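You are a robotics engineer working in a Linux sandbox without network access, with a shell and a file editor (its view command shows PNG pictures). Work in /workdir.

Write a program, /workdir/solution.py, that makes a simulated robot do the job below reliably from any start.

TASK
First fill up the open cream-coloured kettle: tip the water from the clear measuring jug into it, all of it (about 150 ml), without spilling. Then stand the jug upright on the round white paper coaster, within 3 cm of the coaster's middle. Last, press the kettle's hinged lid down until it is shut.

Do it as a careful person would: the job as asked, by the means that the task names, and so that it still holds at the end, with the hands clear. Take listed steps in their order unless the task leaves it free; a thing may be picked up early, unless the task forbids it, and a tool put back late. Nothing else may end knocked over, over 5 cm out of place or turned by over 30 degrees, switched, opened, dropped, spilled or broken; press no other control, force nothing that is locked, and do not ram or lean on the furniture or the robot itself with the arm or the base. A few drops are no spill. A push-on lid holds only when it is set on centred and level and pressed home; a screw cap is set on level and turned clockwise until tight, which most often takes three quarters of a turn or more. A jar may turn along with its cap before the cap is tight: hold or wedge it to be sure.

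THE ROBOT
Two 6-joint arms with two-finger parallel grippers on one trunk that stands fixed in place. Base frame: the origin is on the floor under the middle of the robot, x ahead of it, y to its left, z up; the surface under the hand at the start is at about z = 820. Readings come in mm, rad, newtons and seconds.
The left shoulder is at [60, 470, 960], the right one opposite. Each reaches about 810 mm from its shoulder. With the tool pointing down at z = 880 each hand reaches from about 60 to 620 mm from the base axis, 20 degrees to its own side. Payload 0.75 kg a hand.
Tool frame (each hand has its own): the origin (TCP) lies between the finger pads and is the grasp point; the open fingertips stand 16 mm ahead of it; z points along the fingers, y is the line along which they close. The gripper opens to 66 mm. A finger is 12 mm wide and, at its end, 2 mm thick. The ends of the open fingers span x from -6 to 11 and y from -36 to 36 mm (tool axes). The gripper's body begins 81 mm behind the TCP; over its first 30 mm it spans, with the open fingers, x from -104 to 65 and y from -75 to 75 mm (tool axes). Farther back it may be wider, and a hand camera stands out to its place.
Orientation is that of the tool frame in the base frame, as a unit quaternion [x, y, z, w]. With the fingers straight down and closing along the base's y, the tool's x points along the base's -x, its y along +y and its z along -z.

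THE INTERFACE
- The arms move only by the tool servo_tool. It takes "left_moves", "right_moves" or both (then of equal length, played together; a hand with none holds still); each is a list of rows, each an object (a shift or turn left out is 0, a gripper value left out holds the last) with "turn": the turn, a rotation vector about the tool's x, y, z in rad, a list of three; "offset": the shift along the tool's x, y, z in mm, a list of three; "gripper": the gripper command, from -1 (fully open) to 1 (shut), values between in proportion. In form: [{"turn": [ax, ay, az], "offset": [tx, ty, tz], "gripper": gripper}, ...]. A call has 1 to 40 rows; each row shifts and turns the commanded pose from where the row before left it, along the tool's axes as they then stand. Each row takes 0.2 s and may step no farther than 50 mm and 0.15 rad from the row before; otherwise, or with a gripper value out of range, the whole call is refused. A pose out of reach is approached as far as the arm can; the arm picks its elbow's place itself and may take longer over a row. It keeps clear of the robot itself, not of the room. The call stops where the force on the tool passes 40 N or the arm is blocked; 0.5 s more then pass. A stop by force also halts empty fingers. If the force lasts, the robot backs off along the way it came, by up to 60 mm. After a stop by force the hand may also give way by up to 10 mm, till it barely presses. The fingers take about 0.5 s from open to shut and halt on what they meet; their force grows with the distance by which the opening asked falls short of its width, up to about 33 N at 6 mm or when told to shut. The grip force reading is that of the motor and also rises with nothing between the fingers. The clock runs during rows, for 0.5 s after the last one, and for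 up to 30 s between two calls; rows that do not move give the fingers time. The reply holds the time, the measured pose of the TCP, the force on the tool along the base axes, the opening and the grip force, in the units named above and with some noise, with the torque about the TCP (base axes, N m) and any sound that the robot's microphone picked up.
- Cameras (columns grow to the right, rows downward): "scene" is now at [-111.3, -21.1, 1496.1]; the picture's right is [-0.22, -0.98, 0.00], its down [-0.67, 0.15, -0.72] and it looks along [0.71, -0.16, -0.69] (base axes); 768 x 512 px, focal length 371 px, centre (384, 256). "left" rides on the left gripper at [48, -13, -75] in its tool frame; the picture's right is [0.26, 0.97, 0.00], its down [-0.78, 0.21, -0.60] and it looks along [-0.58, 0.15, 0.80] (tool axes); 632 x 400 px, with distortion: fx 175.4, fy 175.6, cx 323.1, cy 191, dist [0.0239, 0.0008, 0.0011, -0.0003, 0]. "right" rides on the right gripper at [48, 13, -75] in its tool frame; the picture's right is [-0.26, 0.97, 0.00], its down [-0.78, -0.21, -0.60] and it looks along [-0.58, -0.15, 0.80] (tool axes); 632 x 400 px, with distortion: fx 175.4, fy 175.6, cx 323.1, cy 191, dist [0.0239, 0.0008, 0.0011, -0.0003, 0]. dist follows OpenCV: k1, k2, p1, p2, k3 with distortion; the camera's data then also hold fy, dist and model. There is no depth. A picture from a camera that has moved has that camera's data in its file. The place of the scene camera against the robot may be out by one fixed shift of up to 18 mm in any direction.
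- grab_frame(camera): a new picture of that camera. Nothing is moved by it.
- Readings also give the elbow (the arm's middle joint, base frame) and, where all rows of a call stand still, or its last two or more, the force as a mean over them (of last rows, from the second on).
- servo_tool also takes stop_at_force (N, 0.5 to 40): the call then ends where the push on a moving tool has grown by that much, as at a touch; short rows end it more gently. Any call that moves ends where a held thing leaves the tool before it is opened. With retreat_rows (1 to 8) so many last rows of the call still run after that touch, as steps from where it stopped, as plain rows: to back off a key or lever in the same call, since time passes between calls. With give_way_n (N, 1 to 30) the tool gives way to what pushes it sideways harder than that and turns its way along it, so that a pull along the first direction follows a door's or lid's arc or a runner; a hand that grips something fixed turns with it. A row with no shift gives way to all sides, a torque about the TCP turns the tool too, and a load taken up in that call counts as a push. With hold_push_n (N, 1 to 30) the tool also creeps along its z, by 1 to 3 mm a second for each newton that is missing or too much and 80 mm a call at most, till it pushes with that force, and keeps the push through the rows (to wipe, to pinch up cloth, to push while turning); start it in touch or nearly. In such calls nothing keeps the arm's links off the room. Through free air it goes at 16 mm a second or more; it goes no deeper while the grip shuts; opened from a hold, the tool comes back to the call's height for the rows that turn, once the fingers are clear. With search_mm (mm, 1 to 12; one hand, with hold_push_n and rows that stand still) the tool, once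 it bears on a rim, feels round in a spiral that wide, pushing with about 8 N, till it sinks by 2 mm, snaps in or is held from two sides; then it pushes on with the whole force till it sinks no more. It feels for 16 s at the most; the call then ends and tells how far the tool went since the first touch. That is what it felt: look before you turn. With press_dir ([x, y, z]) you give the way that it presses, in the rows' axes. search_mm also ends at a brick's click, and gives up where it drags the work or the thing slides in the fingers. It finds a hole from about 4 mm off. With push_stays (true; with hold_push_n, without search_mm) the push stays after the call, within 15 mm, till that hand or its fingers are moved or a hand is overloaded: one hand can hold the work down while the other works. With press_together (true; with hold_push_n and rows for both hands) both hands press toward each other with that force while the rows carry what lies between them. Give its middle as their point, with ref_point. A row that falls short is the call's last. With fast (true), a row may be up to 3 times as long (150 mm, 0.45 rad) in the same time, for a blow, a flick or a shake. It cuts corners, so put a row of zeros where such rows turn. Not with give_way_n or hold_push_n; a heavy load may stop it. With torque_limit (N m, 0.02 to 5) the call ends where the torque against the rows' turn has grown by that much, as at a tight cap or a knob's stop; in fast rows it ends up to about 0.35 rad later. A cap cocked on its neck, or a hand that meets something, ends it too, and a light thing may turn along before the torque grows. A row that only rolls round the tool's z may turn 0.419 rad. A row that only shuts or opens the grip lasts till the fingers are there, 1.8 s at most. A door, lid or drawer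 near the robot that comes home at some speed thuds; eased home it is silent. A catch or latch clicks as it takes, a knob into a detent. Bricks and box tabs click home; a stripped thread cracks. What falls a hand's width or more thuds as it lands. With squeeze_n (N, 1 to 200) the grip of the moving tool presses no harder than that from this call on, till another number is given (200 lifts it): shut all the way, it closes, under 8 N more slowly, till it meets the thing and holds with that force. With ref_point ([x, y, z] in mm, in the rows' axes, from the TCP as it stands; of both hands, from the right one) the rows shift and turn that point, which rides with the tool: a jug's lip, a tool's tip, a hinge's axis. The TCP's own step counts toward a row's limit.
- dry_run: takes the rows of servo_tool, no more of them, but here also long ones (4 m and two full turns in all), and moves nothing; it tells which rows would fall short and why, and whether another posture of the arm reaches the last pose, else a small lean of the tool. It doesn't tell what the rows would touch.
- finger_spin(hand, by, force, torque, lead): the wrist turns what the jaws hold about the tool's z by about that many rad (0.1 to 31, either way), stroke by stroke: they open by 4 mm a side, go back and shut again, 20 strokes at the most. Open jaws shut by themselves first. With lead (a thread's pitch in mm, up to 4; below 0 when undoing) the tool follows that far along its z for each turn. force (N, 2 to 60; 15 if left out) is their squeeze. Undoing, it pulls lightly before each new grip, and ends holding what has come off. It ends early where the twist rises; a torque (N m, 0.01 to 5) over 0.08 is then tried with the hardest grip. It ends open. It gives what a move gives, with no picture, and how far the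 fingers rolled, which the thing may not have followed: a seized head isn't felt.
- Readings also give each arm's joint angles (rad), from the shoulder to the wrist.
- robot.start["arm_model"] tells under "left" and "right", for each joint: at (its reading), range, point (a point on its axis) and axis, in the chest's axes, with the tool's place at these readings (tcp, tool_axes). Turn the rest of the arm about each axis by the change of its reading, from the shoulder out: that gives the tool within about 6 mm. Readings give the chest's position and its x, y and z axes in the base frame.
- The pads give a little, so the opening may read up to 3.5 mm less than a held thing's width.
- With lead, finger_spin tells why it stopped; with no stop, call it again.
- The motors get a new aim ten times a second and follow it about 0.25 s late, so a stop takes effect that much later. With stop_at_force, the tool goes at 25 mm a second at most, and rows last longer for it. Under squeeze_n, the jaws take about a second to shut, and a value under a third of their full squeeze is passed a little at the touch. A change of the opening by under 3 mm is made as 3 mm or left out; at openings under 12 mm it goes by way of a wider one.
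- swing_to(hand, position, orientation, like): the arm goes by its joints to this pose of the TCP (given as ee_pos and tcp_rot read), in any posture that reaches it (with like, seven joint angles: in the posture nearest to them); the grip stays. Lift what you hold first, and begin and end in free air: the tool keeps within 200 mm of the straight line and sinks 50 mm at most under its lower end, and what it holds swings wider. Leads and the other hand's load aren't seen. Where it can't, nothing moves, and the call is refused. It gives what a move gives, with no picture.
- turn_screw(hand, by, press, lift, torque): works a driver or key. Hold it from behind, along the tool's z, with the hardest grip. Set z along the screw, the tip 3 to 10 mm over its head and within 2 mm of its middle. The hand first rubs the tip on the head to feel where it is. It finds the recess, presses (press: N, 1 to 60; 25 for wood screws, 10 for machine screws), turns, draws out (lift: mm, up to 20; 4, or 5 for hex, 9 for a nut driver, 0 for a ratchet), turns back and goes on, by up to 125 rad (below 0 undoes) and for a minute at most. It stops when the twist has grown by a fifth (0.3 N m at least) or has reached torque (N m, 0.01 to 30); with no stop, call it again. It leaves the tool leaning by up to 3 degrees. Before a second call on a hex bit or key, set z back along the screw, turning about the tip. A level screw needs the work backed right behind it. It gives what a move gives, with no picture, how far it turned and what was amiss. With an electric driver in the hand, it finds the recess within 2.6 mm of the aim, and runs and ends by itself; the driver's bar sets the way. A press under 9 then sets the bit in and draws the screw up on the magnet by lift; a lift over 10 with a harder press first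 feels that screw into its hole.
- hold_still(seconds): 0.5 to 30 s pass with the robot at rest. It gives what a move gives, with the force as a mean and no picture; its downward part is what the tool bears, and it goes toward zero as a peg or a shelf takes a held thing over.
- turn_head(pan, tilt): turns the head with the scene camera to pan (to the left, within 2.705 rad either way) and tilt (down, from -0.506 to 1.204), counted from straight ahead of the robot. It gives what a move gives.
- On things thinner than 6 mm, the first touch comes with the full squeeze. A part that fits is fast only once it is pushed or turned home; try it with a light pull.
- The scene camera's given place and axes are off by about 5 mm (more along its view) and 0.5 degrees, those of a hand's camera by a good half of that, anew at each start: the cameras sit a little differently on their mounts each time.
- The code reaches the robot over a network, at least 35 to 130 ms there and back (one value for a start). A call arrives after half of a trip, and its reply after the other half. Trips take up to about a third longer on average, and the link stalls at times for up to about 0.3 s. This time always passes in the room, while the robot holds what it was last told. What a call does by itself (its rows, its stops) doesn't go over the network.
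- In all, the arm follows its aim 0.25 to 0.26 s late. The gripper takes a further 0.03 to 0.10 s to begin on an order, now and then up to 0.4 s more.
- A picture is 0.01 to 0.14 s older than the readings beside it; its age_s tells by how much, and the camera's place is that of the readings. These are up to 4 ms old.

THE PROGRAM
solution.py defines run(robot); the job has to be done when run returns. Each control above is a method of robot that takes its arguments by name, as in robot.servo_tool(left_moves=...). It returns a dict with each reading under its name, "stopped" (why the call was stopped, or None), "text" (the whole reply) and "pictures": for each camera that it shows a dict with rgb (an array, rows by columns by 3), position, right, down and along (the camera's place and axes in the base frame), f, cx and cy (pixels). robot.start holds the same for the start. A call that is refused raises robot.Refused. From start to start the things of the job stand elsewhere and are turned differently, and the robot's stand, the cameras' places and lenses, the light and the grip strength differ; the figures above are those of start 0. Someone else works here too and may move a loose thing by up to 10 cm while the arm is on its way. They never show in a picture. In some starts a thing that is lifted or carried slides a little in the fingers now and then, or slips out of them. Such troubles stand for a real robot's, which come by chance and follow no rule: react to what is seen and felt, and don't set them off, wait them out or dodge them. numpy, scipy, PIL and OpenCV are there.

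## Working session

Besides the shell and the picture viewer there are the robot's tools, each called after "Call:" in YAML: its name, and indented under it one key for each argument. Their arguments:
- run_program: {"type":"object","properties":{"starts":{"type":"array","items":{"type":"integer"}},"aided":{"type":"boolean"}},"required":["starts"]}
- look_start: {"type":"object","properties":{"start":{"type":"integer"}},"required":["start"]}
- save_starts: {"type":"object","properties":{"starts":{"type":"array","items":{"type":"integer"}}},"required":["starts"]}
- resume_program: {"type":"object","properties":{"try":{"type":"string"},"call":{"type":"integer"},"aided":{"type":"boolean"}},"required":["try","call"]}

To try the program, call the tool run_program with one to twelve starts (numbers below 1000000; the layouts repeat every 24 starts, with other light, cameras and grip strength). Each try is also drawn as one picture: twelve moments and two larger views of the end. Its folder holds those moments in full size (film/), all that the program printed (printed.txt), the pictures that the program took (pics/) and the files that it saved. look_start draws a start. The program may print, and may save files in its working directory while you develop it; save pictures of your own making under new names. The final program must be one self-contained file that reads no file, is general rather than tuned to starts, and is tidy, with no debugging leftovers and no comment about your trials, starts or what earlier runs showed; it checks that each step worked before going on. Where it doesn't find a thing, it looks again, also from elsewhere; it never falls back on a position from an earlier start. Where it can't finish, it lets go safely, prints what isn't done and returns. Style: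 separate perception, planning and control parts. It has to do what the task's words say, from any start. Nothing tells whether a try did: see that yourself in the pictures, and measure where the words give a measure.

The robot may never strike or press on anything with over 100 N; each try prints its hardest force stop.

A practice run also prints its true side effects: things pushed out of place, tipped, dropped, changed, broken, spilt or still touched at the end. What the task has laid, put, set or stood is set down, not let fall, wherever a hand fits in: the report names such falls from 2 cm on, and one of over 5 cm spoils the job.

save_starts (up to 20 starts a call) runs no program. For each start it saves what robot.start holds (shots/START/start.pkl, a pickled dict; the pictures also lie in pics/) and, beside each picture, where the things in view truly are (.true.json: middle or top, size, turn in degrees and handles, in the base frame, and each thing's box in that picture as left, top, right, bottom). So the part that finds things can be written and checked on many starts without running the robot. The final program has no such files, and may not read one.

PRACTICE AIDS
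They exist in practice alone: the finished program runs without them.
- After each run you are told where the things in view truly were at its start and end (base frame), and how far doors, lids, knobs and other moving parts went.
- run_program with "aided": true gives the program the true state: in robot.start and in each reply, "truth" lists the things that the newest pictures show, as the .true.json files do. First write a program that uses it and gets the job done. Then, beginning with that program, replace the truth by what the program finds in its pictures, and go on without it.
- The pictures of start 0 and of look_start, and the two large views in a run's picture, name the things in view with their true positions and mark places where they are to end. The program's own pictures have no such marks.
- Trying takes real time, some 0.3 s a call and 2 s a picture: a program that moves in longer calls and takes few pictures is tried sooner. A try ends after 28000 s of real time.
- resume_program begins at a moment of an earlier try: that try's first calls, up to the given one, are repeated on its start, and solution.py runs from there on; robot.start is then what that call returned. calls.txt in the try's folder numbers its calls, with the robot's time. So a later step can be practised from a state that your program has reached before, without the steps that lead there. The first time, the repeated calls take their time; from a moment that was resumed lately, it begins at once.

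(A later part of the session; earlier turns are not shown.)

```bash
cd /workdir && cat build.sh && wc -l src/*.py && cat src/d_plan.py
```

```text
#!/bin/sh
cd /workdir
case "$1" in
dev) cat src/[a-z]_*.py dev/aid.py dev/trace.py > solution.py;;
inject) cat src/[a-z]_*.py dev/aid.py dev/trace.py dev/modes.py dev/inject.py > solution.py;;
*) cat src/[a-z]_*.py > solution.py;;
esac
python3 -m py_compile solution.py && rm -rf __pycache__
  121 src/a_geom.py
  100 src/b_shapes.py
  521 src/c_see.py
  501 src/d_plan.py
  157 src/e_ctrl.py
  429 src/f_job.py
 1829 total


# ======================================================================================
# Planning: the arm
# ======================================================================================

HANDS = ("left", "right")
SHOULDER = {"left": np.array([60.0, 470.0, 960.0]), "right": np.array([60.0, -470.0, 960.0])}
UPPER_ARM, FOREARM, HAND, ELBOW_CRANK = 305.8, 300.0, 200.0, 0.196
JOINT_LOW = np.array([-3.05, -1.81, 0.03, -3.05, -1.83, -3.05])
JOINT_HIGH = np.array([3.05, 1.22, 3.10, 3.05, 2.19, 3.05])
WRIST_TO_TOOL = shift([HAND, 0, 0]) @ turn(1, np.pi / 2)

# Balls (x, y, z, radius) that cover the hand, in the tool frame, and points that cover the jug.
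FINGER_BALLS = np.array([(0, side * y, z, r) for side in (-1, 1)
                         for y, z, r in ((19, 10, 7), (24, -15, 12), (30, -45, 20))], float)
BODY_BALLS = np.array([(x, y, -93, 17) for x in (-17, 17) for y in (-60, -30, 0, 30, 60)]
                      + [(-80, 0, -108, 30), (-48, 0, -115, 20), (50, 13, -85, 17), (50, -13, -85, 17),
                         (0, 0, -130, 38), (0, 0, -165, 38), (0, 0, -200, 42)], float)
JUG_POINTS = np.concatenate([wall_points(JUG, np.arange(n) * 2 * np.pi / n, np.full(n, z))
                             for z, n in ((0, 10), (45, 10), (90, 10), (120, 12), (JUG.height, 20))])


def other(hand):
    return HANDS[hand == "left"]


def tool_pose(hand, q):
    """Forward kinematics; q is waist, shoulder, elbow, forearm roll, wrist pitch and tool roll."""
    waist, shoulder, elbow, roll, pitch, spin = np.moveaxis(q, -1, 0)
    return (shift(SHOULDER[hand]) @ turn(2, waist) @ turn(1, shoulder + ELBOW_CRANK - np.pi / 2)
            @ shift([UPPER_ARM, 0, 0]) @ turn(1, elbow - ELBOW_CRANK) @ shift([FOREARM, 0, 0])
            @ turn(0, roll) @ turn(1, pitch) @ turn(0, spin) @ WRIST_TO_TOOL)


def posture(hand, tool):
    """Inverse kinematics, elbow up: the joint angles, the elbow's place and the shoulder-to-wrist span."""
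    wrist = tool @ inverse(WRIST_TO_TOOL)
    v = place(wrist) - SHOULDER[hand]
    span = norm(v)
    bend = np.arccos(np.clip((span ** 2 - UPPER_ARM ** 2 - FOREARM ** 2) / (2 * UPPER_ARM * FOREARM), -1, 1))
    waist = np.arctan2(v[..., 1], v[..., 0])
    slope = (np.arctan2(np.hypot(v[..., 0], v[..., 1]), v[..., 2])
             - np.arctan2(FOREARM * np.sin(bend), UPPER_ARM + FOREARM * np.cos(bend)))
    m = turn(1, np.pi / 2 - slope - bend) @ turn(2, -waist) @ wrist
    q = np.stack([waist, slope - ELBOW_CRANK, bend + ELBOW_CRANK, np.arctan2(m[..., 1, 0], -m[..., 2, 0]),
                  np.arccos(np.clip(m[..., 0, 0], -1, 1)), np.arctan2(m[..., 0, 1], m[..., 0, 2])], -1)
    elbow = SHOULDER[hand] + UPPER_ARM * (np.sin(slope)[..., None] * toward(waist) + np.cos(slope)[..., None] * UP)
    return q, elbow, span


def about_shoulder(hand, tools, angles):
    """Tool poses after the shoulder has been lowered by these angles."""
    axes = toward(posture(hand, tools)[0][..., 0] + np.pi / 2) * np.asarray(angles)[..., None]
    return shift(SHOULDER[hand]) @ twist(np.concatenate([0 * axes, axes], -1)) @ shift(-SHOULDER[hand]) @ tools


def joint_room(hand, tool, loaded=False):
    """Room is a margin on a common scale: 1 and more is easy, below 0 is impossible."""
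    q, _, span = posture(hand, tool)
    to_limit = np.minimum(q - JOINT_LOW, JOINT_HIGH - q).min(-1)
    return np.minimum.reduce([(597 - span) / (45 if loaded else 22), (to_limit - 0.05) / 0.2, (q[..., 4] - 0.2) / 0.25])


def gap_room(gap):
    return (gap - 3) / 22


def arm_balls(hand, tool):
    """Middles and radii of balls that cover the fingers, the hand and the forearm, in that order."""
    balls = np.concatenate([FINGER_BALLS, BODY_BALLS])
    wrist = place(tool) - HAND * tool[..., :3, 2]
    share = np.array([0.15, 0.3, 0.45, 0.6, 0.8, 1.0])[:, None]
    forearm = wrist[..., None, :] + share * (posture(hand, tool)[1] - wrist)[..., None, :]
    return np.concatenate([apply(tool, balls[:, :3]), forearm], -2), np.r_[balls[:, 3], np.full(len(share), 42.0)]


def from_balls(points, middles, radii):
    gap = np.inf
    for middle, radius in zip(middles, radii):
        gap = np.minimum(gap, norm(points - middle) - radius)
    return gap


class Space:
    """What one arm has to keep clear of: kettle, mugs, counter, trunk, and any poses of the jug and of the other arm."""

    def __init__(self, hand, world, jugs=(), other_tools=()):
        self.hand, self.world, self.jugs = hand, world, jugs
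        self.kettle, self.opening, self.mugs = world.kettle, world.opening, world.mugs
        self.other_arms = [arm_balls(other(hand), tool) for tool in other_tools]

    def from_things(self, points):
        local = apply(inverse(self.kettle), points)
        gaps = [from_kettle_body(local), from_lid(local, self.opening)]
        gaps += [from_jug(apply(inverse(jug), points)) for jug in self.jugs]
        gaps += [from_wall(points - mug, MUG) for mug in self.mugs]
        gaps += [from_balls(points, middles[1::3], radii[1::3] + 45) for middles, radii in self.other_arms]
        return np.minimum.reduce(gaps)

    def room(self, tool, held=None, gripping=None, care=1.0):
        """Room at tool poses; held is the tool's pose in the jug it carries, gripping the jug it is taking.

        With more care, the same room takes wider gaps."""
        balls, radii = arm_balls(self.hand, tool)
        trunk = np.hypot(balls[..., 0] + 120, balls[..., 1]) - 90
        gap = np.minimum.reduce([self.from_things(balls), balls[..., 2] - COUNTER - 8, trunk]) - radii
        if gripping is not None:
            n = len(FINGER_BALLS)
            to_jug = from_jug(apply(inverse(gripping), balls[..., n:, :])) - radii[n:] + 18
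            gap[..., n:] = np.minimum(gap[..., n:], to_jug)
        gap = gap.min(-1)
        if held is not None:
            points = apply(tool @ inverse(held), JUG_POINTS)
            gap = np.minimum(gap, np.minimum(self.from_things(points), points[..., 2] - COUNTER).min(-1))
        return np.minimum(joint_room(self.hand, tool), gap_room(gap / care))

    def search_path(self, start, end, spread, to_tool, held=None, bounds=None):
        """Bend the straight way from start to end until it has room. Returns the tool's path and its least room."""
        rng = np.random.default_rng(0)
        middle = np.array([start + (end - start) / 3, start + (end - start) * 2 / 3])
        spread = np.array([spread, spread], float)
        best = middle
        for _ in range(6):
            controls = middle + spread * rng.normal(size=(70, 2, len(start))) * rng.uniform(0.2, 1.2, (70, 1, 1))
            controls[0] = best
            if bounds is not None:
                controls = np.clip(controls, *bounds)
            paths = to_tool(bezier(start, controls, end))
            room = self.room(paths, held, care=1.6)
            strides = np.abs(np.diff(posture(self.hand, paths)[0], axis=1))
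            smooth = (0.9 - strides.max(-1)) / 0.3
            room[:, 1:] = np.minimum(room[:, 1:], smooth)
            length = norm(np.diff(place(paths), axis=1)).sum(1) + 60 * strides.sum((1, 2))
            wanted = np.minimum(1.4, np.minimum(room[0, 0], room[0, -1]) + 4 * np.sin(np.linspace(0, np.pi, room.shape[1])))
            short = np.maximum(wanted - room, 0)
            order = np.argsort((short ** 2).sum(1) + 5 * short.max(1) + length / 400)
            best, middle = controls[order[0]], controls[order[:7]].mean(0)
            spread = 0.5 * spread + 0.6 * controls[order[:7]].std(0)
            if short[order[0]].max() < 0.15:
                break
        path = paths[order[0]]
        return path, min(self.room(path[2:-1], held).min(), smooth[order[0]].min())

    def free_path(self, start, end):
        """A way for the empty hand, planned in the joints."""
        a, b = posture(self.hand, start)[0], posture(self.hand, end)[0]
        return self.search_path(a, b, [0.3, 0.5, 0.4, 0.3, 0.4, 0.2], lambda q: tool_pose(self.hand, q))

    def carry_path(self, held, start, end):
        """A way for the held jug between two of its poses that never tips it farther than it is at one of them."""
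        pivot = shift(place(held))
        a, b = (np.r_[place(jug @ pivot), jug_angles(jug)] for jug in (start, end))
        bounds = (np.array([-np.inf, -np.inf, min(a[2], b[2]), -np.inf, -0.1, -0.35]),
                  np.array([np.inf, np.inf, np.inf, np.inf, max(a[4], b[4], 0.1), 0.35]))

        def to_tool(v):
            return shift(v[..., :3]) @ turn(2, v[..., 3]) @ turn(1, v[..., 4]) @ turn(0, v[..., 5]) @ inverse(pivot) @ held

        swing = wrap(b[3] - a[3])
        found = []
        for swing in [swing] + [swing - 2 * np.pi * np.sign(swing)] * int(abs(swing) > 2.3):
            b[3] = a[3] + swing
            found.append(self.search_path(a, b, [110, 110, 130, 0.4, 0.3, 0.12], to_tool, held, bounds))
        return max(found, key=lambda path_and_room: path_and_room[1])


def jug_angles(jug):
    """Heading, tip toward the spout and sideways roll; good for any tip."""
    side = jug[:3, 1]
    yaw, roll = np.arctan2(-side[0], side[1]), np.arcsin(side[2])
    rest = turn(2, -yaw) @ jug @ turn(0, -roll)
    tip = np.arctan2(rest[0, 2], rest[0, 0])
    return yaw, tip, np.arctan2(*(turn(1, -tip) @ turn(2, -yaw) @ jug)[[2, 1], 1])


def bezier(start, controls, end, count=20):
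    t = np.linspace(0, 1, count)[:, None]
    return ((1 - t) ** 3 * start + 3 * t * (1 - t) ** 2 * controls[:, None, 0]
            + 3 * t ** 2 * (1 - t) * controls[:, None, 1] + t ** 3 * end)


# ======================================================================================
# Planning: grips, pour and hand-overs
# ======================================================================================

Grip = namedtuple("Grip", "pose on_handle cost")       # pose: the tool in the jug's frame
Pour = namedtuple("Pour", "azimuth lip margin")        # lip: its place in the kettle's frame
Move = namedtuple("Move", "hand grip target")          # take the jug and stand it at target

APPROACH, LIFT = 65.0, 40.0
POUR_START, POUR_END = 45 * DEG, 103 * DEG
STREAM_SPEED, STREAM_RADIUS = 300.0, 8.0
HAND_OVER_COST, EXTRA_MOVE_COST, FAILURE_COST, HOPELESS = 0.15, 0.4, 0.15, -3.0

# The handle is taken from its side; with the hand rolled over, its camera shows less of the jug.
HANDLE_GRIPS = [Grip(shift([HANDLE_X, 0, 101 - dip / 6]) @ pointing(side * np.pi / 2, dip * DEG, roll)
                     @ shift([0, 0, 8]), True, cost + roll / 20)
                for side in (-1, 1) for roll in (0, np.pi) for dip, cost in ((2, 0.1), (12, 0), (25, 0.05), (40, 0.25))]
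RIM_GRIPS = [Grip(turn(2, at * DEG) @ shift([JUG.top - 2, 0, JUG.height - 14]) @ turn(1, 4 * DEG)
                  @ pointing(-np.pi / 2, (90 + slant) * DEG, roll), False, 0.5 + abs(slant) / 200)
             for at in (-130, -95, -60, 60, 95, 130) for slant in (-30, 0, 30) for roll in (0, np.pi)]


def grip_poses(grips):
    return np.array([grip.pose for grip in grips])


def take_room(space, jugs, grips):
    """Room for taking (or leaving) standing jugs with each of the grips: jugs x grips."""
    jugs = jugs[..., None, None, :, :]
    tools = jugs @ grip_poses(grips)[:, None] @ shift(vec(0, 0, [0, -APPROACH / 2, -APPROACH]))
    lifted = shift(LIFT * UP) @ tools[..., 0, :, :]
    return np.minimum(space.room(tools, gripping=jugs).min(-1), joint_room(space.hand, lifted, loaded=True))


def plan_stand_off(space, jug, grip):
    """A tool pose short of the grip, from which the hand's camera shows the whole jug."""
    back, up = np.array(list(itertools.product((125, 105, 85, APPROACH), (0, 30, 60)))).T
    tools = shift(up[:, None] * UP) @ jug @ grip.pose @ shift(vec(0, 0, -back))
    return tools[(np.minimum(space.room(tools), 1.2) + back / 150 - up / 300).argmax()]


def pour_poses(kettle, azimuth, lip, tips):
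    """The jug's poses at these tips; its lip starts higher, so that its belly clears the kettle's rim."""
    rise = np.interp(tips, [45 * DEG, 62 * DEG, 80 * DEG], [30, 12, 0])
    rise = np.maximum(rise - np.maximum(lip[..., None, 2] - KETTLE.height - 40, 0), 0)
    lips = apply(kettle, lip[..., None, :] + rise[..., None] * UP)
    return shift(lips) @ turn(2, azimuth) @ turn(1, tips) @ shift(-JUG_LIP)


POUR_TIPS = np.array([POUR_START, 60 * DEG, 75 * DEG, 90 * DEG, POUR_END])


def pour_options(kettle):
    """For each direction, the place for the lip that leaves most margin to the lid and to the mouth's edge."""
    lips = np.array(list(itertools.product(np.arange(0, 41, 5.0), np.arange(-20, 21, 5.0),
                                           KETTLE.height + np.array([30, 42, 55, 70]))))
    fall = lips[:, 2] - KETTLE.height
    options = []
    for relative in np.arange(80, 281, 10) * DEG:
        points = apply(pour_poses(np.eye(4), relative, lips, POUR_TIPS), JUG_POINTS)
        gap = np.minimum(from_kettle_body(points), from_lid(points)).min((-1, -2))
        landing = lips + STREAM_SPEED * np.sqrt(2 * (fall + 10) / 9810)[:, None] * toward(relative)
        inside = KETTLE_MOUTH - STREAM_RADIUS - np.maximum(norm(lips[:, :2]), norm(landing[:, :2]))
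        margin = np.minimum(gap, inside) - 0.03 * fall
        best = margin.argmax()
        options.append(Pour(heading(kettle) + relative, lips[best], margin[best]))
    return options


def pour_worth(space, options, grips):
    """How good it is to pour with each grip in each of the ways: grips x options."""
    jugs = np.array([pour_poses(space.kettle, o.azimuth, o.lip, POUR_TIPS) for o in options])
    tools = jugs[None] @ grip_poses(grips)[:, None, None]
    strides = np.abs(np.diff(posture(space.hand, tools)[0], axis=2)).max((-1, -2))
    room = np.minimum(space.room(tools), joint_room(space.hand, tools, loaded=True)).min(-1)
    return joined(np.minimum(room, (1.2 - strides) / 0.4), np.array([(o.margin - 10) / 18 for o in options]))


def way_to_pour(space, grip, jug, pour):
    start = pour_poses(space.kettle, pour.azimuth, pour.lip, POUR_TIPS)[0]
    return space.carry_path(grip.pose, jug, start)


def first_that_holds(ranked, true_worth, tries=8):
    """Check (hoped worth, choice) pairs, best first, until no unchecked one can beat the best checked."""
    best = (HOPELESS, None)
    for hoped, choice in sorted(ranked, key=lambda pair: -pair[0])[:tries]:
        if hoped < best[0] + 0.08:
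            break
        best = max(best, (hoped + joined(true_worth(choice) + 0.2) - 1, choice), key=lambda pair: pair[0])
    return best


def joined(*rooms):
    """The worth of steps that all have to work: each tight one takes some off, an impossible one spoils it."""
    return 1 - sum(np.maximum(1 - r, 0) ** 2 + 10 * (r < 0) for r in rooms)


def costs(space, grips):
    """What each grip costs; more for each time that it has failed with this hand."""
    failed = [move.grip for move in space.world.failed_moves if move.hand == space.hand]
    return np.array([grip.cost + FAILURE_COST * sum(grip is failed_grip for failed_grip in failed) for grip in grips])


def standing_poses(world):
    """The jug on each free spot in every heading, where it is well clear of the kettle."""
    yaws = np.arange(24) * 15 * DEG
    poses = standing(world.spots[:, None, 0], world.spots[:, None, 1], yaws[None, :], COUNTER).reshape(-1, 4, 4)
    points = np.concatenate([JUG_POINTS[::2], [(HANDLE_X, 0, 40), (HANDLE_X, 0, 130)]])
    return poses[from_kettle_body(apply(inverse(world.kettle) @ poses, points)).min(-1) > 25]


def move_effort(jug, targets):
    return norm(place(targets) - place(jug)) / 1500 + np.abs(wrap(heading(targets) - heading(jug))) / 25


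def carry_room(space, grip, start, end):
    lift = shift(LIFT * UP)
    return space.carry_path(grip.pose, lift @ start, lift @ end)[1]


def best_move(spaces, jug, targets, worth_there):
    """The best Move of the standing jug to one of the targets; worth_there(hand, grips) is targets x grips."""
    grips, ranked = HANDLE_GRIPS + RIM_GRIPS, []
    for hand, space in spaces.items():
        here = take_room(space, jug, grips)
        usable = [grip for grip, room in zip(grips, here) if room > 0]
        if usable:
            worth = (worth_there(hand, usable) + joined(here[here > 0]) - 1 - costs(space, usable)
                     - move_effort(jug, targets)[:, None])
            ranked += [(worth[t, g], Move(hand, usable[g], targets[t]))
                       for g in range(len(usable)) for t in np.argsort(-worth[:, g])[:2]]
    return first_that_holds(ranked, lambda move: carry_room(spaces[move.hand], move.grip, jug, move.target), 14)


def best_stopover(spaces, jug, targets, worth):
    """The best Move to one of these poses on the counter, from which the job goes on with the given worth."""
    keep = np.argsort(move_effort(jug, targets) - worth)[:50]
    targets, worth = targets[keep], worth[keep] - EXTRA_MOVE_COST
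    return best_move(spaces, jug, targets, lambda hand, grips:
                     worth[:, None] + joined(take_room(spaces[hand], targets, grips)) - 1)


def plan_pour(world):
    """A Move without target, to pour with; or one that brings the jug to where it can be poured from; or None."""
    jug, spaces = world.jug, {hand: Space(hand, world) for hand in HANDS}
    options = pour_options(world.kettle)
    pouring, ranked = {}, []
    for hand, cost in zip(HANDS, (0, HAND_OVER_COST)):
        cost += EXTRA_MOVE_COST * world.failed_pours.count(hand)
        pouring[hand] = pour_worth(spaces[hand], options, HANDLE_GRIPS) - costs(spaces[hand], HANDLE_GRIPS)[:, None] - cost
        worth = pouring[hand] + joined(take_room(spaces[hand], jug, HANDLE_GRIPS))[:, None] - 1
        ranked += [(worth[g, o], (hand, HANDLE_GRIPS[g], options[o]))
                   for g in range(len(HANDLE_GRIPS)) for o in np.argsort(-worth[g])[:2]]
    direct, choice = first_that_holds(ranked, lambda c: way_to_pour(spaces[c[0]], c[1], shift(LIFT * UP) @ jug, c[2])[1])
    if direct < 1 - EXTRA_MOVE_COST - HAND_OVER_COST - 0.15:
        targets = standing_poses(world)
        worth = np.full(len(targets), -np.inf)
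        for hand in HANDS:
            by_grip = pouring[hand].max(1)
            good = np.argsort(-by_grip)[:6]
            there = joined(take_room(spaces[hand], targets, [HANDLE_GRIPS[i] for i in good])) - 1
            worth = np.maximum(worth, (there + by_grip[good]).max(1))
        staged, move = best_stopover(spaces, jug, targets, worth)
        if staged > direct:
            return move
    return choice and Move(choice[0], choice[1], None)


def choose_pour(space, grip, jug):
    """The best way to pour from the jug in the hand, or None."""
    options = pour_options(space.kettle)
    worth = pour_worth(space, options, [grip])[0]
    return first_that_holds(list(zip(worth, options)), lambda pour: way_to_pour(space, grip, jug, pour)[1])[1]


def on_coaster(world):
    return world.coaster @ turn(2, np.arange(36) * 10 * DEG)


def coaster_worth(space, grips):
    """For each heading on the coaster and each grip; the hand had better stay on the robot's side of it."""
    targets = on_coaster(space.world)
    ahead = place(targets[:, None] @ grip_poses(grips) @ shift([0, 0, -100]))[..., 0] - place(space.world.coaster)[0]
    return joined(take_room(space, targets, grips)) - np.maximum(ahead + 90, 0) / 150


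def plan_onto_coaster(space, grip, jug):
    """The pose on the coaster for the jug in this hand, or None if the hand does not get there with ease."""
    if space.world.coaster is None:
        return None
    targets = on_coaster(space.world)
    worth = coaster_worth(space, [grip])[:, 0] - move_effort(jug, targets) / 3
    worth, target = first_that_holds(list(zip(worth, targets)), lambda target: carry_room(space, grip, jug, target))
    return target if worth > 0 else None


def plan_hand_over(space, grip, jug):
    """A pose on the counter for the jug in this hand, if possible one from which the other hand can go on; or None."""
    world = space.world
    helper = Space(other(space.hand), world)
    targets = standing_poses(world)
    worth = joined(take_room(space, targets, [grip])[:, 0]) - norm(place(targets) - world.spots[0]) / 1500
    keep = np.argsort(-worth)[:120]
    targets, worth = targets[keep], worth[keep] - move_effort(jug, targets[keep]) / 3
    grips = HANDLE_GRIPS + RIM_GRIPS[::3]
    onward = 1 if world.coaster is None else coaster_worth(helper, grips).max(0)
    worth += np.maximum((joined(take_room(helper, targets, grips)) + onward - costs(helper, grips)).max(1) - 2, -1.5)
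    return first_that_holds(list(zip(worth, targets)), lambda target: carry_room(space, grip, jug, target), 20)[1]


def plan_to_coaster(world):
    """A Move that stands the jug on the coaster, or else one that brings it within the other hand's reach; or None."""
    if world.coaster is None:
        return None
    spaces = {hand: Space(hand, world) for hand in HANDS}
    move = best_move(spaces, world.jug, on_coaster(world), lambda hand, grips: coaster_worth(spaces[hand], grips))[1]
    if move is None:
        targets = standing_poses(world)
        worth = np.max([(joined(take_room(space, targets, HANDLE_GRIPS)) - 1
                         + coaster_worth(space, HANDLE_GRIPS).max(0)).max(1) for space in spaces.values()], 0)
        move = best_stopover(spaces, world.jug, targets, worth)[1]
    return move


# ======================================================================================
# Planning: the lid and places to look from
# ======================================================================================

FINGERTIP = 16.0
PUSH_RADIUS, PUSH_SIDE, LID_TOP, LID_HOVER = 80.0, 30.0, 8.0, 45.0
PUSH_ANGLES = np.array([108, 95, 82, 70, 55, 40, 25, 12, 0]) * DEG
PUSH_DIPS = (25, 35, 45, 55, 65, 78)        # of the fingers, in degrees; the flat ones are for a kettle that stands far off


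def lid_push_poses(kettle, orientation, side, openings):
    """Tool poses with the shut fingers' tips on the lid, beside its knob, at these openings of the lid."""
    tips = place(kettle @ lid_frame(openings) @ shift([PUSH_RADIUS, side * PUSH_SIDE, LID_TOP]))
    return shift(tips) @ orientation @ shift([0, 0, -FINGERTIP])


def plan_lid(world, tools):
    """A hand and its tool's poses for pushing the lid shut, or None."""
    kettle = world.kettle
    angles = itertools.product(np.arange(-180, 180, 15), PUSH_DIPS, (0, 90, 180, -90))
    azimuth, dip, roll = np.array(list(angles)).T * DEG
    orientations = pointing(azimuth, dip, roll)
    count, ranked = len(FINGER_BALLS), []
    for hand, side in itertools.product(HANDS, (-1, 1)):
        poses = lid_push_poses(kettle, orientations[:, None], side, PUSH_ANGLES)
        balls, radii = arm_balls(hand, poses)
        local = apply(inverse(kettle), balls)
        gap = from_kettle_body(local[..., count:, :]) - radii[count:]
        for i, angle in enumerate(PUSH_ANGLES):
            gap[:, i] = np.minimum(gap[:, i], from_lid(local[:, i, count:], min(angle, LID_OPEN)) - radii[count:])
        shaft = apply(inverse(kettle) @ poses[:, 0], vec(0, 0, [10, -15, -40]))
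        shaft_gap = (from_lid(shaft) - [6, 10, 18]).min(-1)
        room = np.minimum(joint_room(hand, poses), gap_room(gap.min(-1))).min(-1)
        worth = (joined(room - 0.3, gap_room(shaft_gap) + 0.2)
                 - np.cos(dip) / 2 - np.maximum(45 * DEG - dip, 0) - np.abs(roll) / 30)
        ranked += [(worth[i], (hand, poses[i])) for i in np.argsort(-worth)[:4]]

    def way_room(choice):
        hand, poses = choice
        space = Space(hand, world, [world.jug], [tools[other(hand)]])
        return space.free_path(tools[hand], shift(LID_HOVER * UP) @ poses[0])[1]

    return first_that_holds(ranked, way_room)[1]


HAND_CAMERA = np.array([48.0, 0.0, -75.0])
KETTLE_POINTS = np.concatenate([wall_points(KETTLE, ROUND[:-1:6], np.full(10, z)) for z in (10, 100, KETTLE.height)])


def plan_vantage(space, tool, field, points, liking):
    """A pose for the empty hand whose camera shows the points, or None; liking(tools, sights) adds to their worth."""
    middle = (points.min(0) + points.max(0)) / 2
    azimuth, dip, distance = np.array(list(itertools.product(np.arange(24) * 15 * DEG, (0.2, 0.5, 0.8, 1.1), (270, 350)))).T
    roll, nod = np.array(list(itertools.product(np.arange(-3, 5) * 45 * DEG, (0.14, 0.35, 0.55)))).T
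    sights = pointing(azimuth, dip)[:, :3, 2]
    eyes = middle - distance[:, None] * sights
    tools = shift(eyes)[:, None] @ pointing(azimuth[:, None], dip[:, None], roll) @ turn(1, nod) @ shift(-HAND_CAMERA)
    rays = points[:, None] + np.arange(30, 210, 18.0)[:, None] * unit(eyes[:, None] - points)[:, :, None]
    gap = from_lid(apply(inverse(space.kettle), rays), space.opening)
    for middles, radii in space.other_arms:
        gap = np.minimum(gap, from_balls(rays, middles, radii))
    shown = (field(tools, points) & (gap.min(-1) > 8)[:, None]).mean(-1)
    balls, radii = arm_balls(space.hand, tools)
    over_clutter = gap_room((balls[..., 2] - radii).min(-1) - COUNTER - 75)
    worth = (joined(space.room(tools) - 0.5, over_clutter) + 3 * (shown - 1) + liking(tools, sights[:, None])
             - (distance[:, None] - 270) / 800).ravel()
    ranked = [(worth[i] - worth.max(), tools.reshape(-1, 4, 4)[i]) for i in np.argsort(-worth)[:12]]
    return first_that_holds(ranked, lambda goal: space.free_path(tool, goal)[1], 12)[1]


def plan_pour_vantage(space, tool, field, jug, scene_eye):
    """A vantage on kettle and jug across the scene camera's line of sight, and out of its way."""
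    def liking(tools, sights):
        in_the_way = from_segment(arm_balls(space.hand, tools)[0], scene_eye, mouth).min(-1)
        return norm(np.cross(sights, unit(mouth - scene_eye))) - np.maximum(1 - in_the_way / 160, 0)

    mouth = place(space.kettle) + KETTLE.height * UP
    points = np.concatenate([apply(space.kettle, KETTLE_POINTS), apply(jug, JUG_POINTS[::2])])
    return plan_vantage(space, tool, field, points, liking)


def plan_vantage_behind(space, tool, field, thing, scene_eye):
    """A vantage, from as high up as may be, on a thing and on the counter that it hides from the scene camera."""
    away = unit((place(thing) - scene_eye) * [1, 1, 0])
    points = np.concatenate([apply(thing, JUG_POINTS[::6]), place(thing) + 150 * away + square(50, 50)])
    return plan_vantage(space, tool, field, points, lambda _, sights: -sights[..., 2] + (sights @ away < 0.3))


def plan_lid_vantage(space, tool, field, push):
    """A vantage on the kettle in much the posture of the push, so that the arm is off in much the same way."""
    def liking(tools, _):
        return -norm((posture(space.hand, tools)[0] - posture(space.hand, push)[0]) * [1, 1, 1, 0.7, 0.7, 0.4])

    return plan_vantage(space, tool, field, apply(space.kettle, KETTLE_POINTS), liking)
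```

```bash
cd /workdir && cat src/f_job.py
```

```text
# ======================================================================================
# The job
# ======================================================================================

WIDE_OPEN = 66.0
POUR_STAGES = np.array([45, 57, 68, 78, 90, 103]) * DEG
EMPTY_TIP = 97 * DEG
ON_COASTER = (17.0, 20.0, 23.0, 26.0)       # how near the middle is near enough, the more often it has been corrected
# The fingers' gap widens toward the palm, so their opening tells how deep the handle lies in them.
SNUG_OPENING = (5.0, 8.7)
ATTEMPTS = 12


def grip_opening(grip):
    return 30.0 if grip.on_handle else 46.0


class Job:
    def __init__(self, robot):
        self.rig, self.world = Rig(robot), World()
        self.holder = self.grip = None          # the hand that holds the jug, and how
        self.at_jug = None                      # the hand whose fingers are round the jug's handle or rim
        self.corrections, self.lid_when_open = 0, None
        self.fields = {hand: field_of(hand_view(robot.start["pictures"][hand], self.rig.tool(hand), WIDE_OPEN),
                                      self.rig.tool(hand)) for hand in HANDS}

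    # ---- looking

    def held_jug(self):
        return None if self.holder is None else self.rig.tool(self.holder) @ inverse(self.grip.pose)

    def scene_view(self):
        view = View(self.rig.picture("scene"))
        for hand in HANDS:
            middles, radii = arm_balls(hand, self.rig.tool(hand))
            view.hide_balls(middles, radii + 10)
        return view

    def hand_view(self, hand):
        view = hand_view(self.rig.picture(hand), self.rig.reading(hand), self.rig.width(hand))
        view.pose = self.rig.tool(hand) @ inverse(self.rig.reading(hand)) @ view.pose
        return view

    def glance(self):
        """Look with the scene camera. Returns the view, and whether something has been moved."""
        view = self.scene_view()
        changed = self.world.update(view, self.held_jug())
        if not self.world.all_in_view:
            raise Trouble("the jug or the kettle is out of sight")
        return view, changed

    def glance_at_kettle(self, planned_for):
        view, _ = self.glance()
        if moved(planned_for, self.world.kettle):
            raise Trouble("the kettle has been moved")
        return view

    def survey(self):
        """Find jug and kettle, turning the head where they do not show. Returns the view."""
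        pan, tilt = self.rig.robot.start["head pan, tilt"]
        for aside in (None, 0.35, -0.35, 0.0):
            if aside is not None:
                self.rig.turn_head(pan + aside, tilt)
            view = self.scene_view()
            self.world.update(view, self.held_jug())
            if self.world.all_in_view:
                if self.holder is None:
                    self.world.chart_counter(view)
                return view
        raise Trouble("the upright jug or the kettle was not found")

    def look_for_coaster(self, scene_eye):
        """Where the scene camera does not show the coaster, look behind the jug and the kettle with the hands' cameras."""
        world = self.world
        for hand, looks, thing in (("left", JUG_LOOKS, world.jug), ("right", kettle_looks(world.opening), world.kettle)):
            if world.coaster is None:
                vantage = plan_vantage_behind(self.space(hand), self.rig.tool(hand), self.fields[hand], thing, scene_eye)
                if vantage is not None:
                    self.travel(hand, vantage, WIDE_OPEN)
                    world.update_coaster(self.take_bearings(hand, looks, thing, FAR_DOUBT), world.jug)
                    self.go_home(hand)
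        if world.coaster is None:
            raise Trouble("the coaster was not found")

    def correct_hand(self, hand, view, pose, seen):
        """Correct a hand and its view, in which a thing that stands at this pose was seen."""
        if seen.quality < LIKELY:
            raise Trouble(f"the {hand} hand's camera does not show what it should")
        correction = pose @ inverse(seen.pose)
        self.rig.believe(hand, correction @ self.rig.tool(hand))
        view.pose = correction @ view.pose

    def take_bearings(self, hand, looks, pose, doubt, solids=(), view=None):
        """Correct the hand's pose by how its camera shows a thing whose pose is known. Returns the corrected view."""
        view = view or self.hand_view(hand)
        self.correct_hand(hand, view, pose, locate([view], looks, pose, place(self.rig.tool(hand)), doubt, solids))
        return view

    def check_lid_open(self, view):
        raised = lid_raised(view, self.world.kettle)
        self.lid_when_open = self.lid_when_open or raised
        if raised < min(SURE, 0.6 * self.lid_when_open):
            raise Trouble("the kettle's lid has fallen shut")

    def check_grip(self):
        """Make sure that the jug is still in the hand, and see how it lies there."""
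        hand = self.holder
        tool, view = self.rig.tool(hand), self.hand_view(hand)
        seen = locate([view], JUG_LOOKS, self.held_jug(), place(tool), GRIP_DOUBT, self.world.kettle_solid())
        if self.rig.width(hand) < 0.5 and seen.quality < SURE:
            raise Slipped("the jug is not in the hand")
        if seen.quality > LIKELY:
            self.grip = self.grip._replace(pose=inverse(seen.pose) @ tool)

    def watch_held_jug(self, views, doubt):
        """Correct the holding hand's pose by how other cameras show the jug. Returns whether they do."""
        jug = self.held_jug()
        seen = locate(views, JUG_LOOKS, jug, place(jug @ shift(JUG.height / 2 * UP)), doubt, self.world.kettle_solid())
        if seen.quality > LIKELY:
            self.rig.believe(self.holder, seen.pose @ self.grip.pose)
        return seen.quality > LIKELY

    def watch_pour(self, observer, kettle, observer_doubt=NUDGED_DOUBT, jug_doubt=NUDGED_DOUBT):
        """See where the jug is against the kettle: with the scene camera, and with the observing hand's if there is one."""
        rig, world = self.rig, self.world
        views = [self.glance_at_kettle(kettle)]
        if observer is not None:
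            view = self.hand_view(observer)
            middles, radii = arm_balls(self.holder, rig.tool(self.holder))
            nearer = norm(middles - place(view.pose)) < norm(place(self.held_jug()) - place(view.pose)) + 30
            view.hide_balls(middles[nearer], radii[nearer] + 5)
            views.append(self.take_bearings(observer, kettle_looks(world.opening), world.kettle, observer_doubt, view=view))
        if not self.watch_held_jug(views, jug_doubt):
            raise Trouble("the jug does not show over the kettle")

    # ---- moving the empty hand

    def space(self, hand):
        jug = self.world.jug if self.holder is None else self.held_jug()
        jugs = [] if jug is None or hand == self.holder else [jug]
        return Space(hand, self.world, jugs, [self.rig.tool(other(hand))])

    def travel(self, hand, goal, opening, least_room=0.0):
        if self.rig.miss(hand, goal) < 25:
            return
        path, room = self.space(hand).free_path(self.rig.tool(hand), goal)
        if room < least_room:
            raise Trouble(f"there is no free way for the {hand} hand")
        self.rig.follow(hand, path, 180, 0.6, False, opening)

    def go_home(self, hand):
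        if norm(place(self.rig.tool(hand)) - place(self.rig.home[hand])) > 40:
            self.travel(hand, self.rig.home[hand], WIDE_OPEN, -np.inf)

    def withdraw(self):
        """Open the fingers that are at the jug, draw them back, and clear the view."""
        hand, rig = self.at_jug, self.rig
        if hand is not None:
            rig.set_fingers(hand, grip_opening(self.grip))
            rig.follow(hand, shift(8 * UP) @ rig.tool(hand) @ shift([0, 0, -APPROACH]), 60, 0.3)
            self.at_jug = None
        for hand in HANDS:
            self.go_home(hand)

    def post_observer(self, hand, jugs, scene_eye):
        """Bring the free hand to where it sees the jug in these poses. Returns the hand, or None if it cannot."""
        space = Space(hand, self.world, [self.held_jug(), *jugs[[0, -1]]],
                      [jug @ self.grip.pose for jug in (self.held_jug(), *jugs[[0, -1]])])
        vantage = plan_pour_vantage(space, self.rig.tool(hand), self.fields[hand], jugs[1], scene_eye)
        if vantage is None:
            return None
        self.travel(hand, vantage, WIDE_OPEN)
        return hand

    # ---- handling the jug

    def fetch_jug(self, plan):
        """Take the jug up as plan(world) has it, planning anew whenever a look changes what is known. Returns the Move."""
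        for _ in range(5):
            move = plan(self.world)
            if move is None:
                raise Trouble("no way to handle the jug was found")
            try:
                if self.reach_for_jug(move.hand, move.grip):
                    self.take(move.hand, move.grip)
                    return move
            except Trouble:
                self.world.failed_moves.append(move)
                raise
        raise Trouble("the things do not stay where they are")

    def reach_for_jug(self, hand, grip):
        """Bring a hand before the jug and see where it has got to. Returns whether all is as planned."""
        world = self.world
        self.go_home(other(hand))
        self.travel(hand, plan_stand_off(self.space(hand), world.jug, grip), grip_opening(grip))
        if self.glance()[1]:
            return False
        view = self.hand_view(hand)
        seen, yaw = sight_jug(view, world, place(self.rig.tool(hand)))
        world.jug = world.jug @ turn(2, yaw)
        self.correct_hand(hand, view, world.jug, seen)
        return yaw == 0

    def steer_in(self, hand, goal):
        """Lead the open fingers round the handle or rim, by the hand's camera."""
        rig, world = self.rig, self.world

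        def off_after_move_to(pose, speed):
            rig.follow(hand, pose, speed, 0.3, opening=grip_opening(self.grip))
            self.take_bearings(hand, JUG_LOOKS, world.jug, NEAR_DOUBT, world.kettle_solid())
            return np.abs(place(inverse(goal) @ rig.tool(hand)))

        for back in (75, 52, 48, 45, 42):
            aside = off_after_move_to(goal @ shift([0, 0, -back]), 60)[:2]
            if back < 60 and np.all(aside < [4.5, 3]):
                break
        if aside.max() > 8:
            raise Trouble("the fingers do not line up with the jug")
        for _ in range(3):
            if np.all(off_after_move_to(goal, 45) < [7, 5, 4]):
                break

    def take(self, hand, grip):
        """From before the jug: go in, grip, and lift."""
        rig, world = self.rig, self.world
        self.at_jug, self.grip = hand, grip
        self.steer_in(hand, world.jug @ grip.pose)
        rig.set_fingers(hand, 0)
        for _ in range(2):
            if grip.on_handle and not SNUG_OPENING[0] < rig.width(hand) < SNUG_OPENING[1]:
                better = rig.tool(hand) @ shift([0, 0, 5 if rig.width(hand) > SNUG_OPENING[0] else -5])
                rig.set_fingers(hand, grip_opening(grip))
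                rig.follow(hand, better, 45, 0.3)
                rig.set_fingers(hand, 0)
        if not 1 < rig.width(hand) < 13:
            raise Trouble("the fingers have missed their hold on the jug")
        self.holder, self.grip = hand, grip._replace(pose=inverse(world.jug) @ rig.tool(hand))
        world.jug = None
        self.check_grip()
        rig.reach(hand, shift(LIFT * UP) @ rig.tool(hand), 10)
        self.check_grip()

    def carry(self, path):
        self.rig.follow(self.holder, path, 130, 0.45, False)
        self.check_grip()

    def touch_down(self):
        """Lower the jug until the counter bears it."""
        hand, rig = self.holder, self.rig
        rig.follow(hand, shift(-(place(self.held_jug())[2] - COUNTER - 6) * UP) @ rig.tool(hand), 35, 0.3)
        for _ in range(9):
            if rig.step_down(hand, 6) < 3 and rig.lag(hand)[2] < -3:
                return
        raise Trouble("the jug does not come to rest")

    def put(self, target):
        """Stand the held jug at the target, unless the kettle, or a coaster near the target, is moved meanwhile."""
        hand, rig, world = self.holder, self.rig, self.world
        above = shift((LIFT + 15) * UP) @ target
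        if rig.miss(hand, above @ self.grip.pose) > 25:
            path, room = self.space(hand).carry_path(self.grip.pose, self.held_jug(), above)
            if room < -0.1:
                raise Trouble("there is no free way for the jug")
            self.carry(path)
        view, kettle, coaster = self.scene_view(), world.kettle, world.coaster
        world.update(view, self.held_jug())
        coaster_matters = any(norm(place(pose) - place(target)) < 110
                              for pose in (coaster, world.coaster) if pose is not None)
        if moved(kettle, world.kettle) or (coaster_matters and moved(coaster, world.coaster)):
            return
        self.watch_held_jug([view], CARRIED_DOUBT)
        rig.reach(hand, shift(32 * UP) @ target @ self.grip.pose, 6, 2)
        self.watch_held_jug([self.scene_view()], NUDGED_DOUBT)
        rig.reach(hand, shift(24 * UP) @ target @ self.grip.pose, 10, 1)
        self.touch_down()
        jug = self.held_jug()
        self.holder, world.jug = None, standing(*place(jug)[:2], heading(jug), COUNTER)
        self.withdraw()

    def put_aside(self):
        target = plan_hand_over(self.space(self.holder), self.grip, self.held_jug())
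        if target is None:
            raise Trouble("there is no place to stand the jug")
        self.put(target)

    def pour(self, pour):
        """Tip the jug in stages, keeping its lip over the kettle's mouth. Returns whether it was tipped far enough."""
        hand, rig, kettle = self.holder, self.rig, self.world.kettle

        def jug_at(tips):
            return pour_poses(self.world.kettle, pour.azimuth, pour.lip, np.asarray(tips))

        path, _ = way_to_pour(self.space(hand), self.grip, self.held_jug(), pour)
        last_stretch = norm(place(path) - place(path[-1])) < 60
        self.carry(path[:max(last_stretch.argmax(), 1)])
        scene_eye = place(self.glance_at_kettle(kettle).pose)
        observer = self.post_observer(other(hand), jug_at(POUR_STAGES), scene_eye)
        self.watch_pour(observer, kettle, FAR_DOUBT, CARRIED_DOUBT)
        rig.follow(hand, np.concatenate([path[last_stretch][:-1], jug_at([POUR_START]) @ self.grip.pose]), 70, 0.3)
        try:
            for tip, next_tip in zip(POUR_STAGES, POUR_STAGES[1:]):
                self.check_grip()
                self.watch_pour(observer, kettle)
                rig.follow(hand, jug_at(np.linspace(tip, next_tip, 4)[1:]) @ self.grip.pose, 40, 0.1)
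            rig.wait(2)
            self.watch_pour(observer, kettle)
            return jug_angles(self.held_jug())[1] > EMPTY_TIP
        finally:
            self.tip_back(jug_at)
            self.go_home(other(hand))

    def tip_back(self, jug_at):
        """Tip the jug back with its lip over the kettle's mouth, so that it does not leave there brimming."""
        for _ in range(3):
            tips = np.linspace(jug_angles(self.held_jug())[1], POUR_START, 10)[1:]
            with suppress(Trouble):
                self.rig.follow(self.holder, jug_at(tips) @ self.grip.pose, 80, 0.4)
                return

    def press_lid(self, hand, poses):
        """Swing the lid down and press on it. Returns whether its catch clicked or it was pressed hard."""
        rig, clicks = self.rig, self.rig.clicks
        rig.follow(hand, poses[1:-1], 45, 0.3)
        self.world.opening = 0.0
        rig.follow(hand, shift(5 * UP) @ poses[-1], 35, 0.3)
        try:
            for _ in range(12):
                if rig.clicks == clicks:
                    rig.step_down(hand, 5)
        except Trouble:
            return True
        return rig.clicks > clicks or rig.lag(hand)[2] < -30

    # ---- the steps; each returns whether it is done, and is repeated until it is

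    def fill_kettle(self):
        view = self.survey()
        if self.holder is None:
            self.check_lid_open(view)
            move = self.fetch_jug(plan_pour)
            if move.target is not None:
                self.put(move.target)
                return False
            self.glance()
        pour = choose_pour(self.space(self.holder), self.grip, self.held_jug())
        if pour is None:
            self.world.failed_pours.append(self.holder)
            self.put_aside()
            return False
        return self.pour(pour)

    def stand_jug_on_coaster(self):
        world, view = self.world, self.survey()
        if self.holder is not None:
            target = plan_onto_coaster(self.space(self.holder), self.grip, self.held_jug())
            if target is None:
                self.put_aside()
            else:
                self.put(target)
            return False
        self.look_for_coaster(place(view.pose))
        off = norm(place(world.jug @ JUG_MIDDLE) - place(world.coaster))
        if off < ON_COASTER[min(self.corrections, len(ON_COASTER) - 1)]:
            return True
        self.corrections += off < COASTER_RADIUS
        self.put(self.fetch_jug(plan_to_coaster).target)
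        return False

    def shut_lid(self):
        rig, world = self.rig, self.world
        world.opening = LID_OPEN
        raised_before = lid_raised(self.survey(), world.kettle)
        kettle, choice = world.kettle, plan_lid(world, {hand: rig.tool(hand) for hand in HANDS})
        if choice is None:
            raise Trouble("no hand reaches the lid")
        hand, poses = choice
        vantage = plan_lid_vantage(self.space(hand), rig.tool(hand), self.fields[hand], poses[0])
        if vantage is not None:
            self.travel(hand, vantage, WIDE_OPEN)
            self.glance_at_kettle(kettle)
            self.take_bearings(hand, kettle_looks(world.opening), kettle, FAR_DOUBT)
        self.travel(hand, shift(LID_HOVER * UP) @ poses[0], 0)
        self.glance_at_kettle(kettle)
        rig.reach(hand, poses[0], 8)
        pressed_home = self.press_lid(hand, poses)
        rig.follow(hand, shift(80 * UP) @ poses[-1], 60, 0.3, False)
        self.go_home(hand)
        return pressed_home and lid_raised(self.survey(), world.kettle) < max(0.75 * raised_before, SURE)

    # ---- coping with trouble

    def attempt(self, step):
        """Get the hands clear, but for one that holds the jug, and try a step once."""
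        try:
            if self.holder is not None:
                self.check_grip()
                self.go_home(other(self.holder))
            elif self.world.kettle is not None:
                self.withdraw()
            return step()
        except Trouble as why:
            print("Trouble:", why)
            if isinstance(why, Slipped):
                self.holder = None
            return False

    def accomplish(self, step):
        return any(self.attempt(step) for _ in range(ATTEMPTS))

    def let_go(self):
        """Stand the jug down if it is still held."""
        if self.holder is not None:
            self.put_aside()
        return self.holder is None


def run(robot):
    job = Job(robot)
    steps = [("fill the kettle", job.fill_kettle), ("stand the jug on the coaster", job.stand_jug_on_coaster),
             ("shut the lid", job.shut_lid), ("see that the jug is still on the coaster", job.stand_jug_on_coaster)]
    for index, (name, step) in enumerate(steps):
        if not job.accomplish(step):
            job.accomplish(job.let_go)
            print("Not done:", "; ".join(name for name, _ in steps[index:]))
            return
        print("Done:", name)
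```

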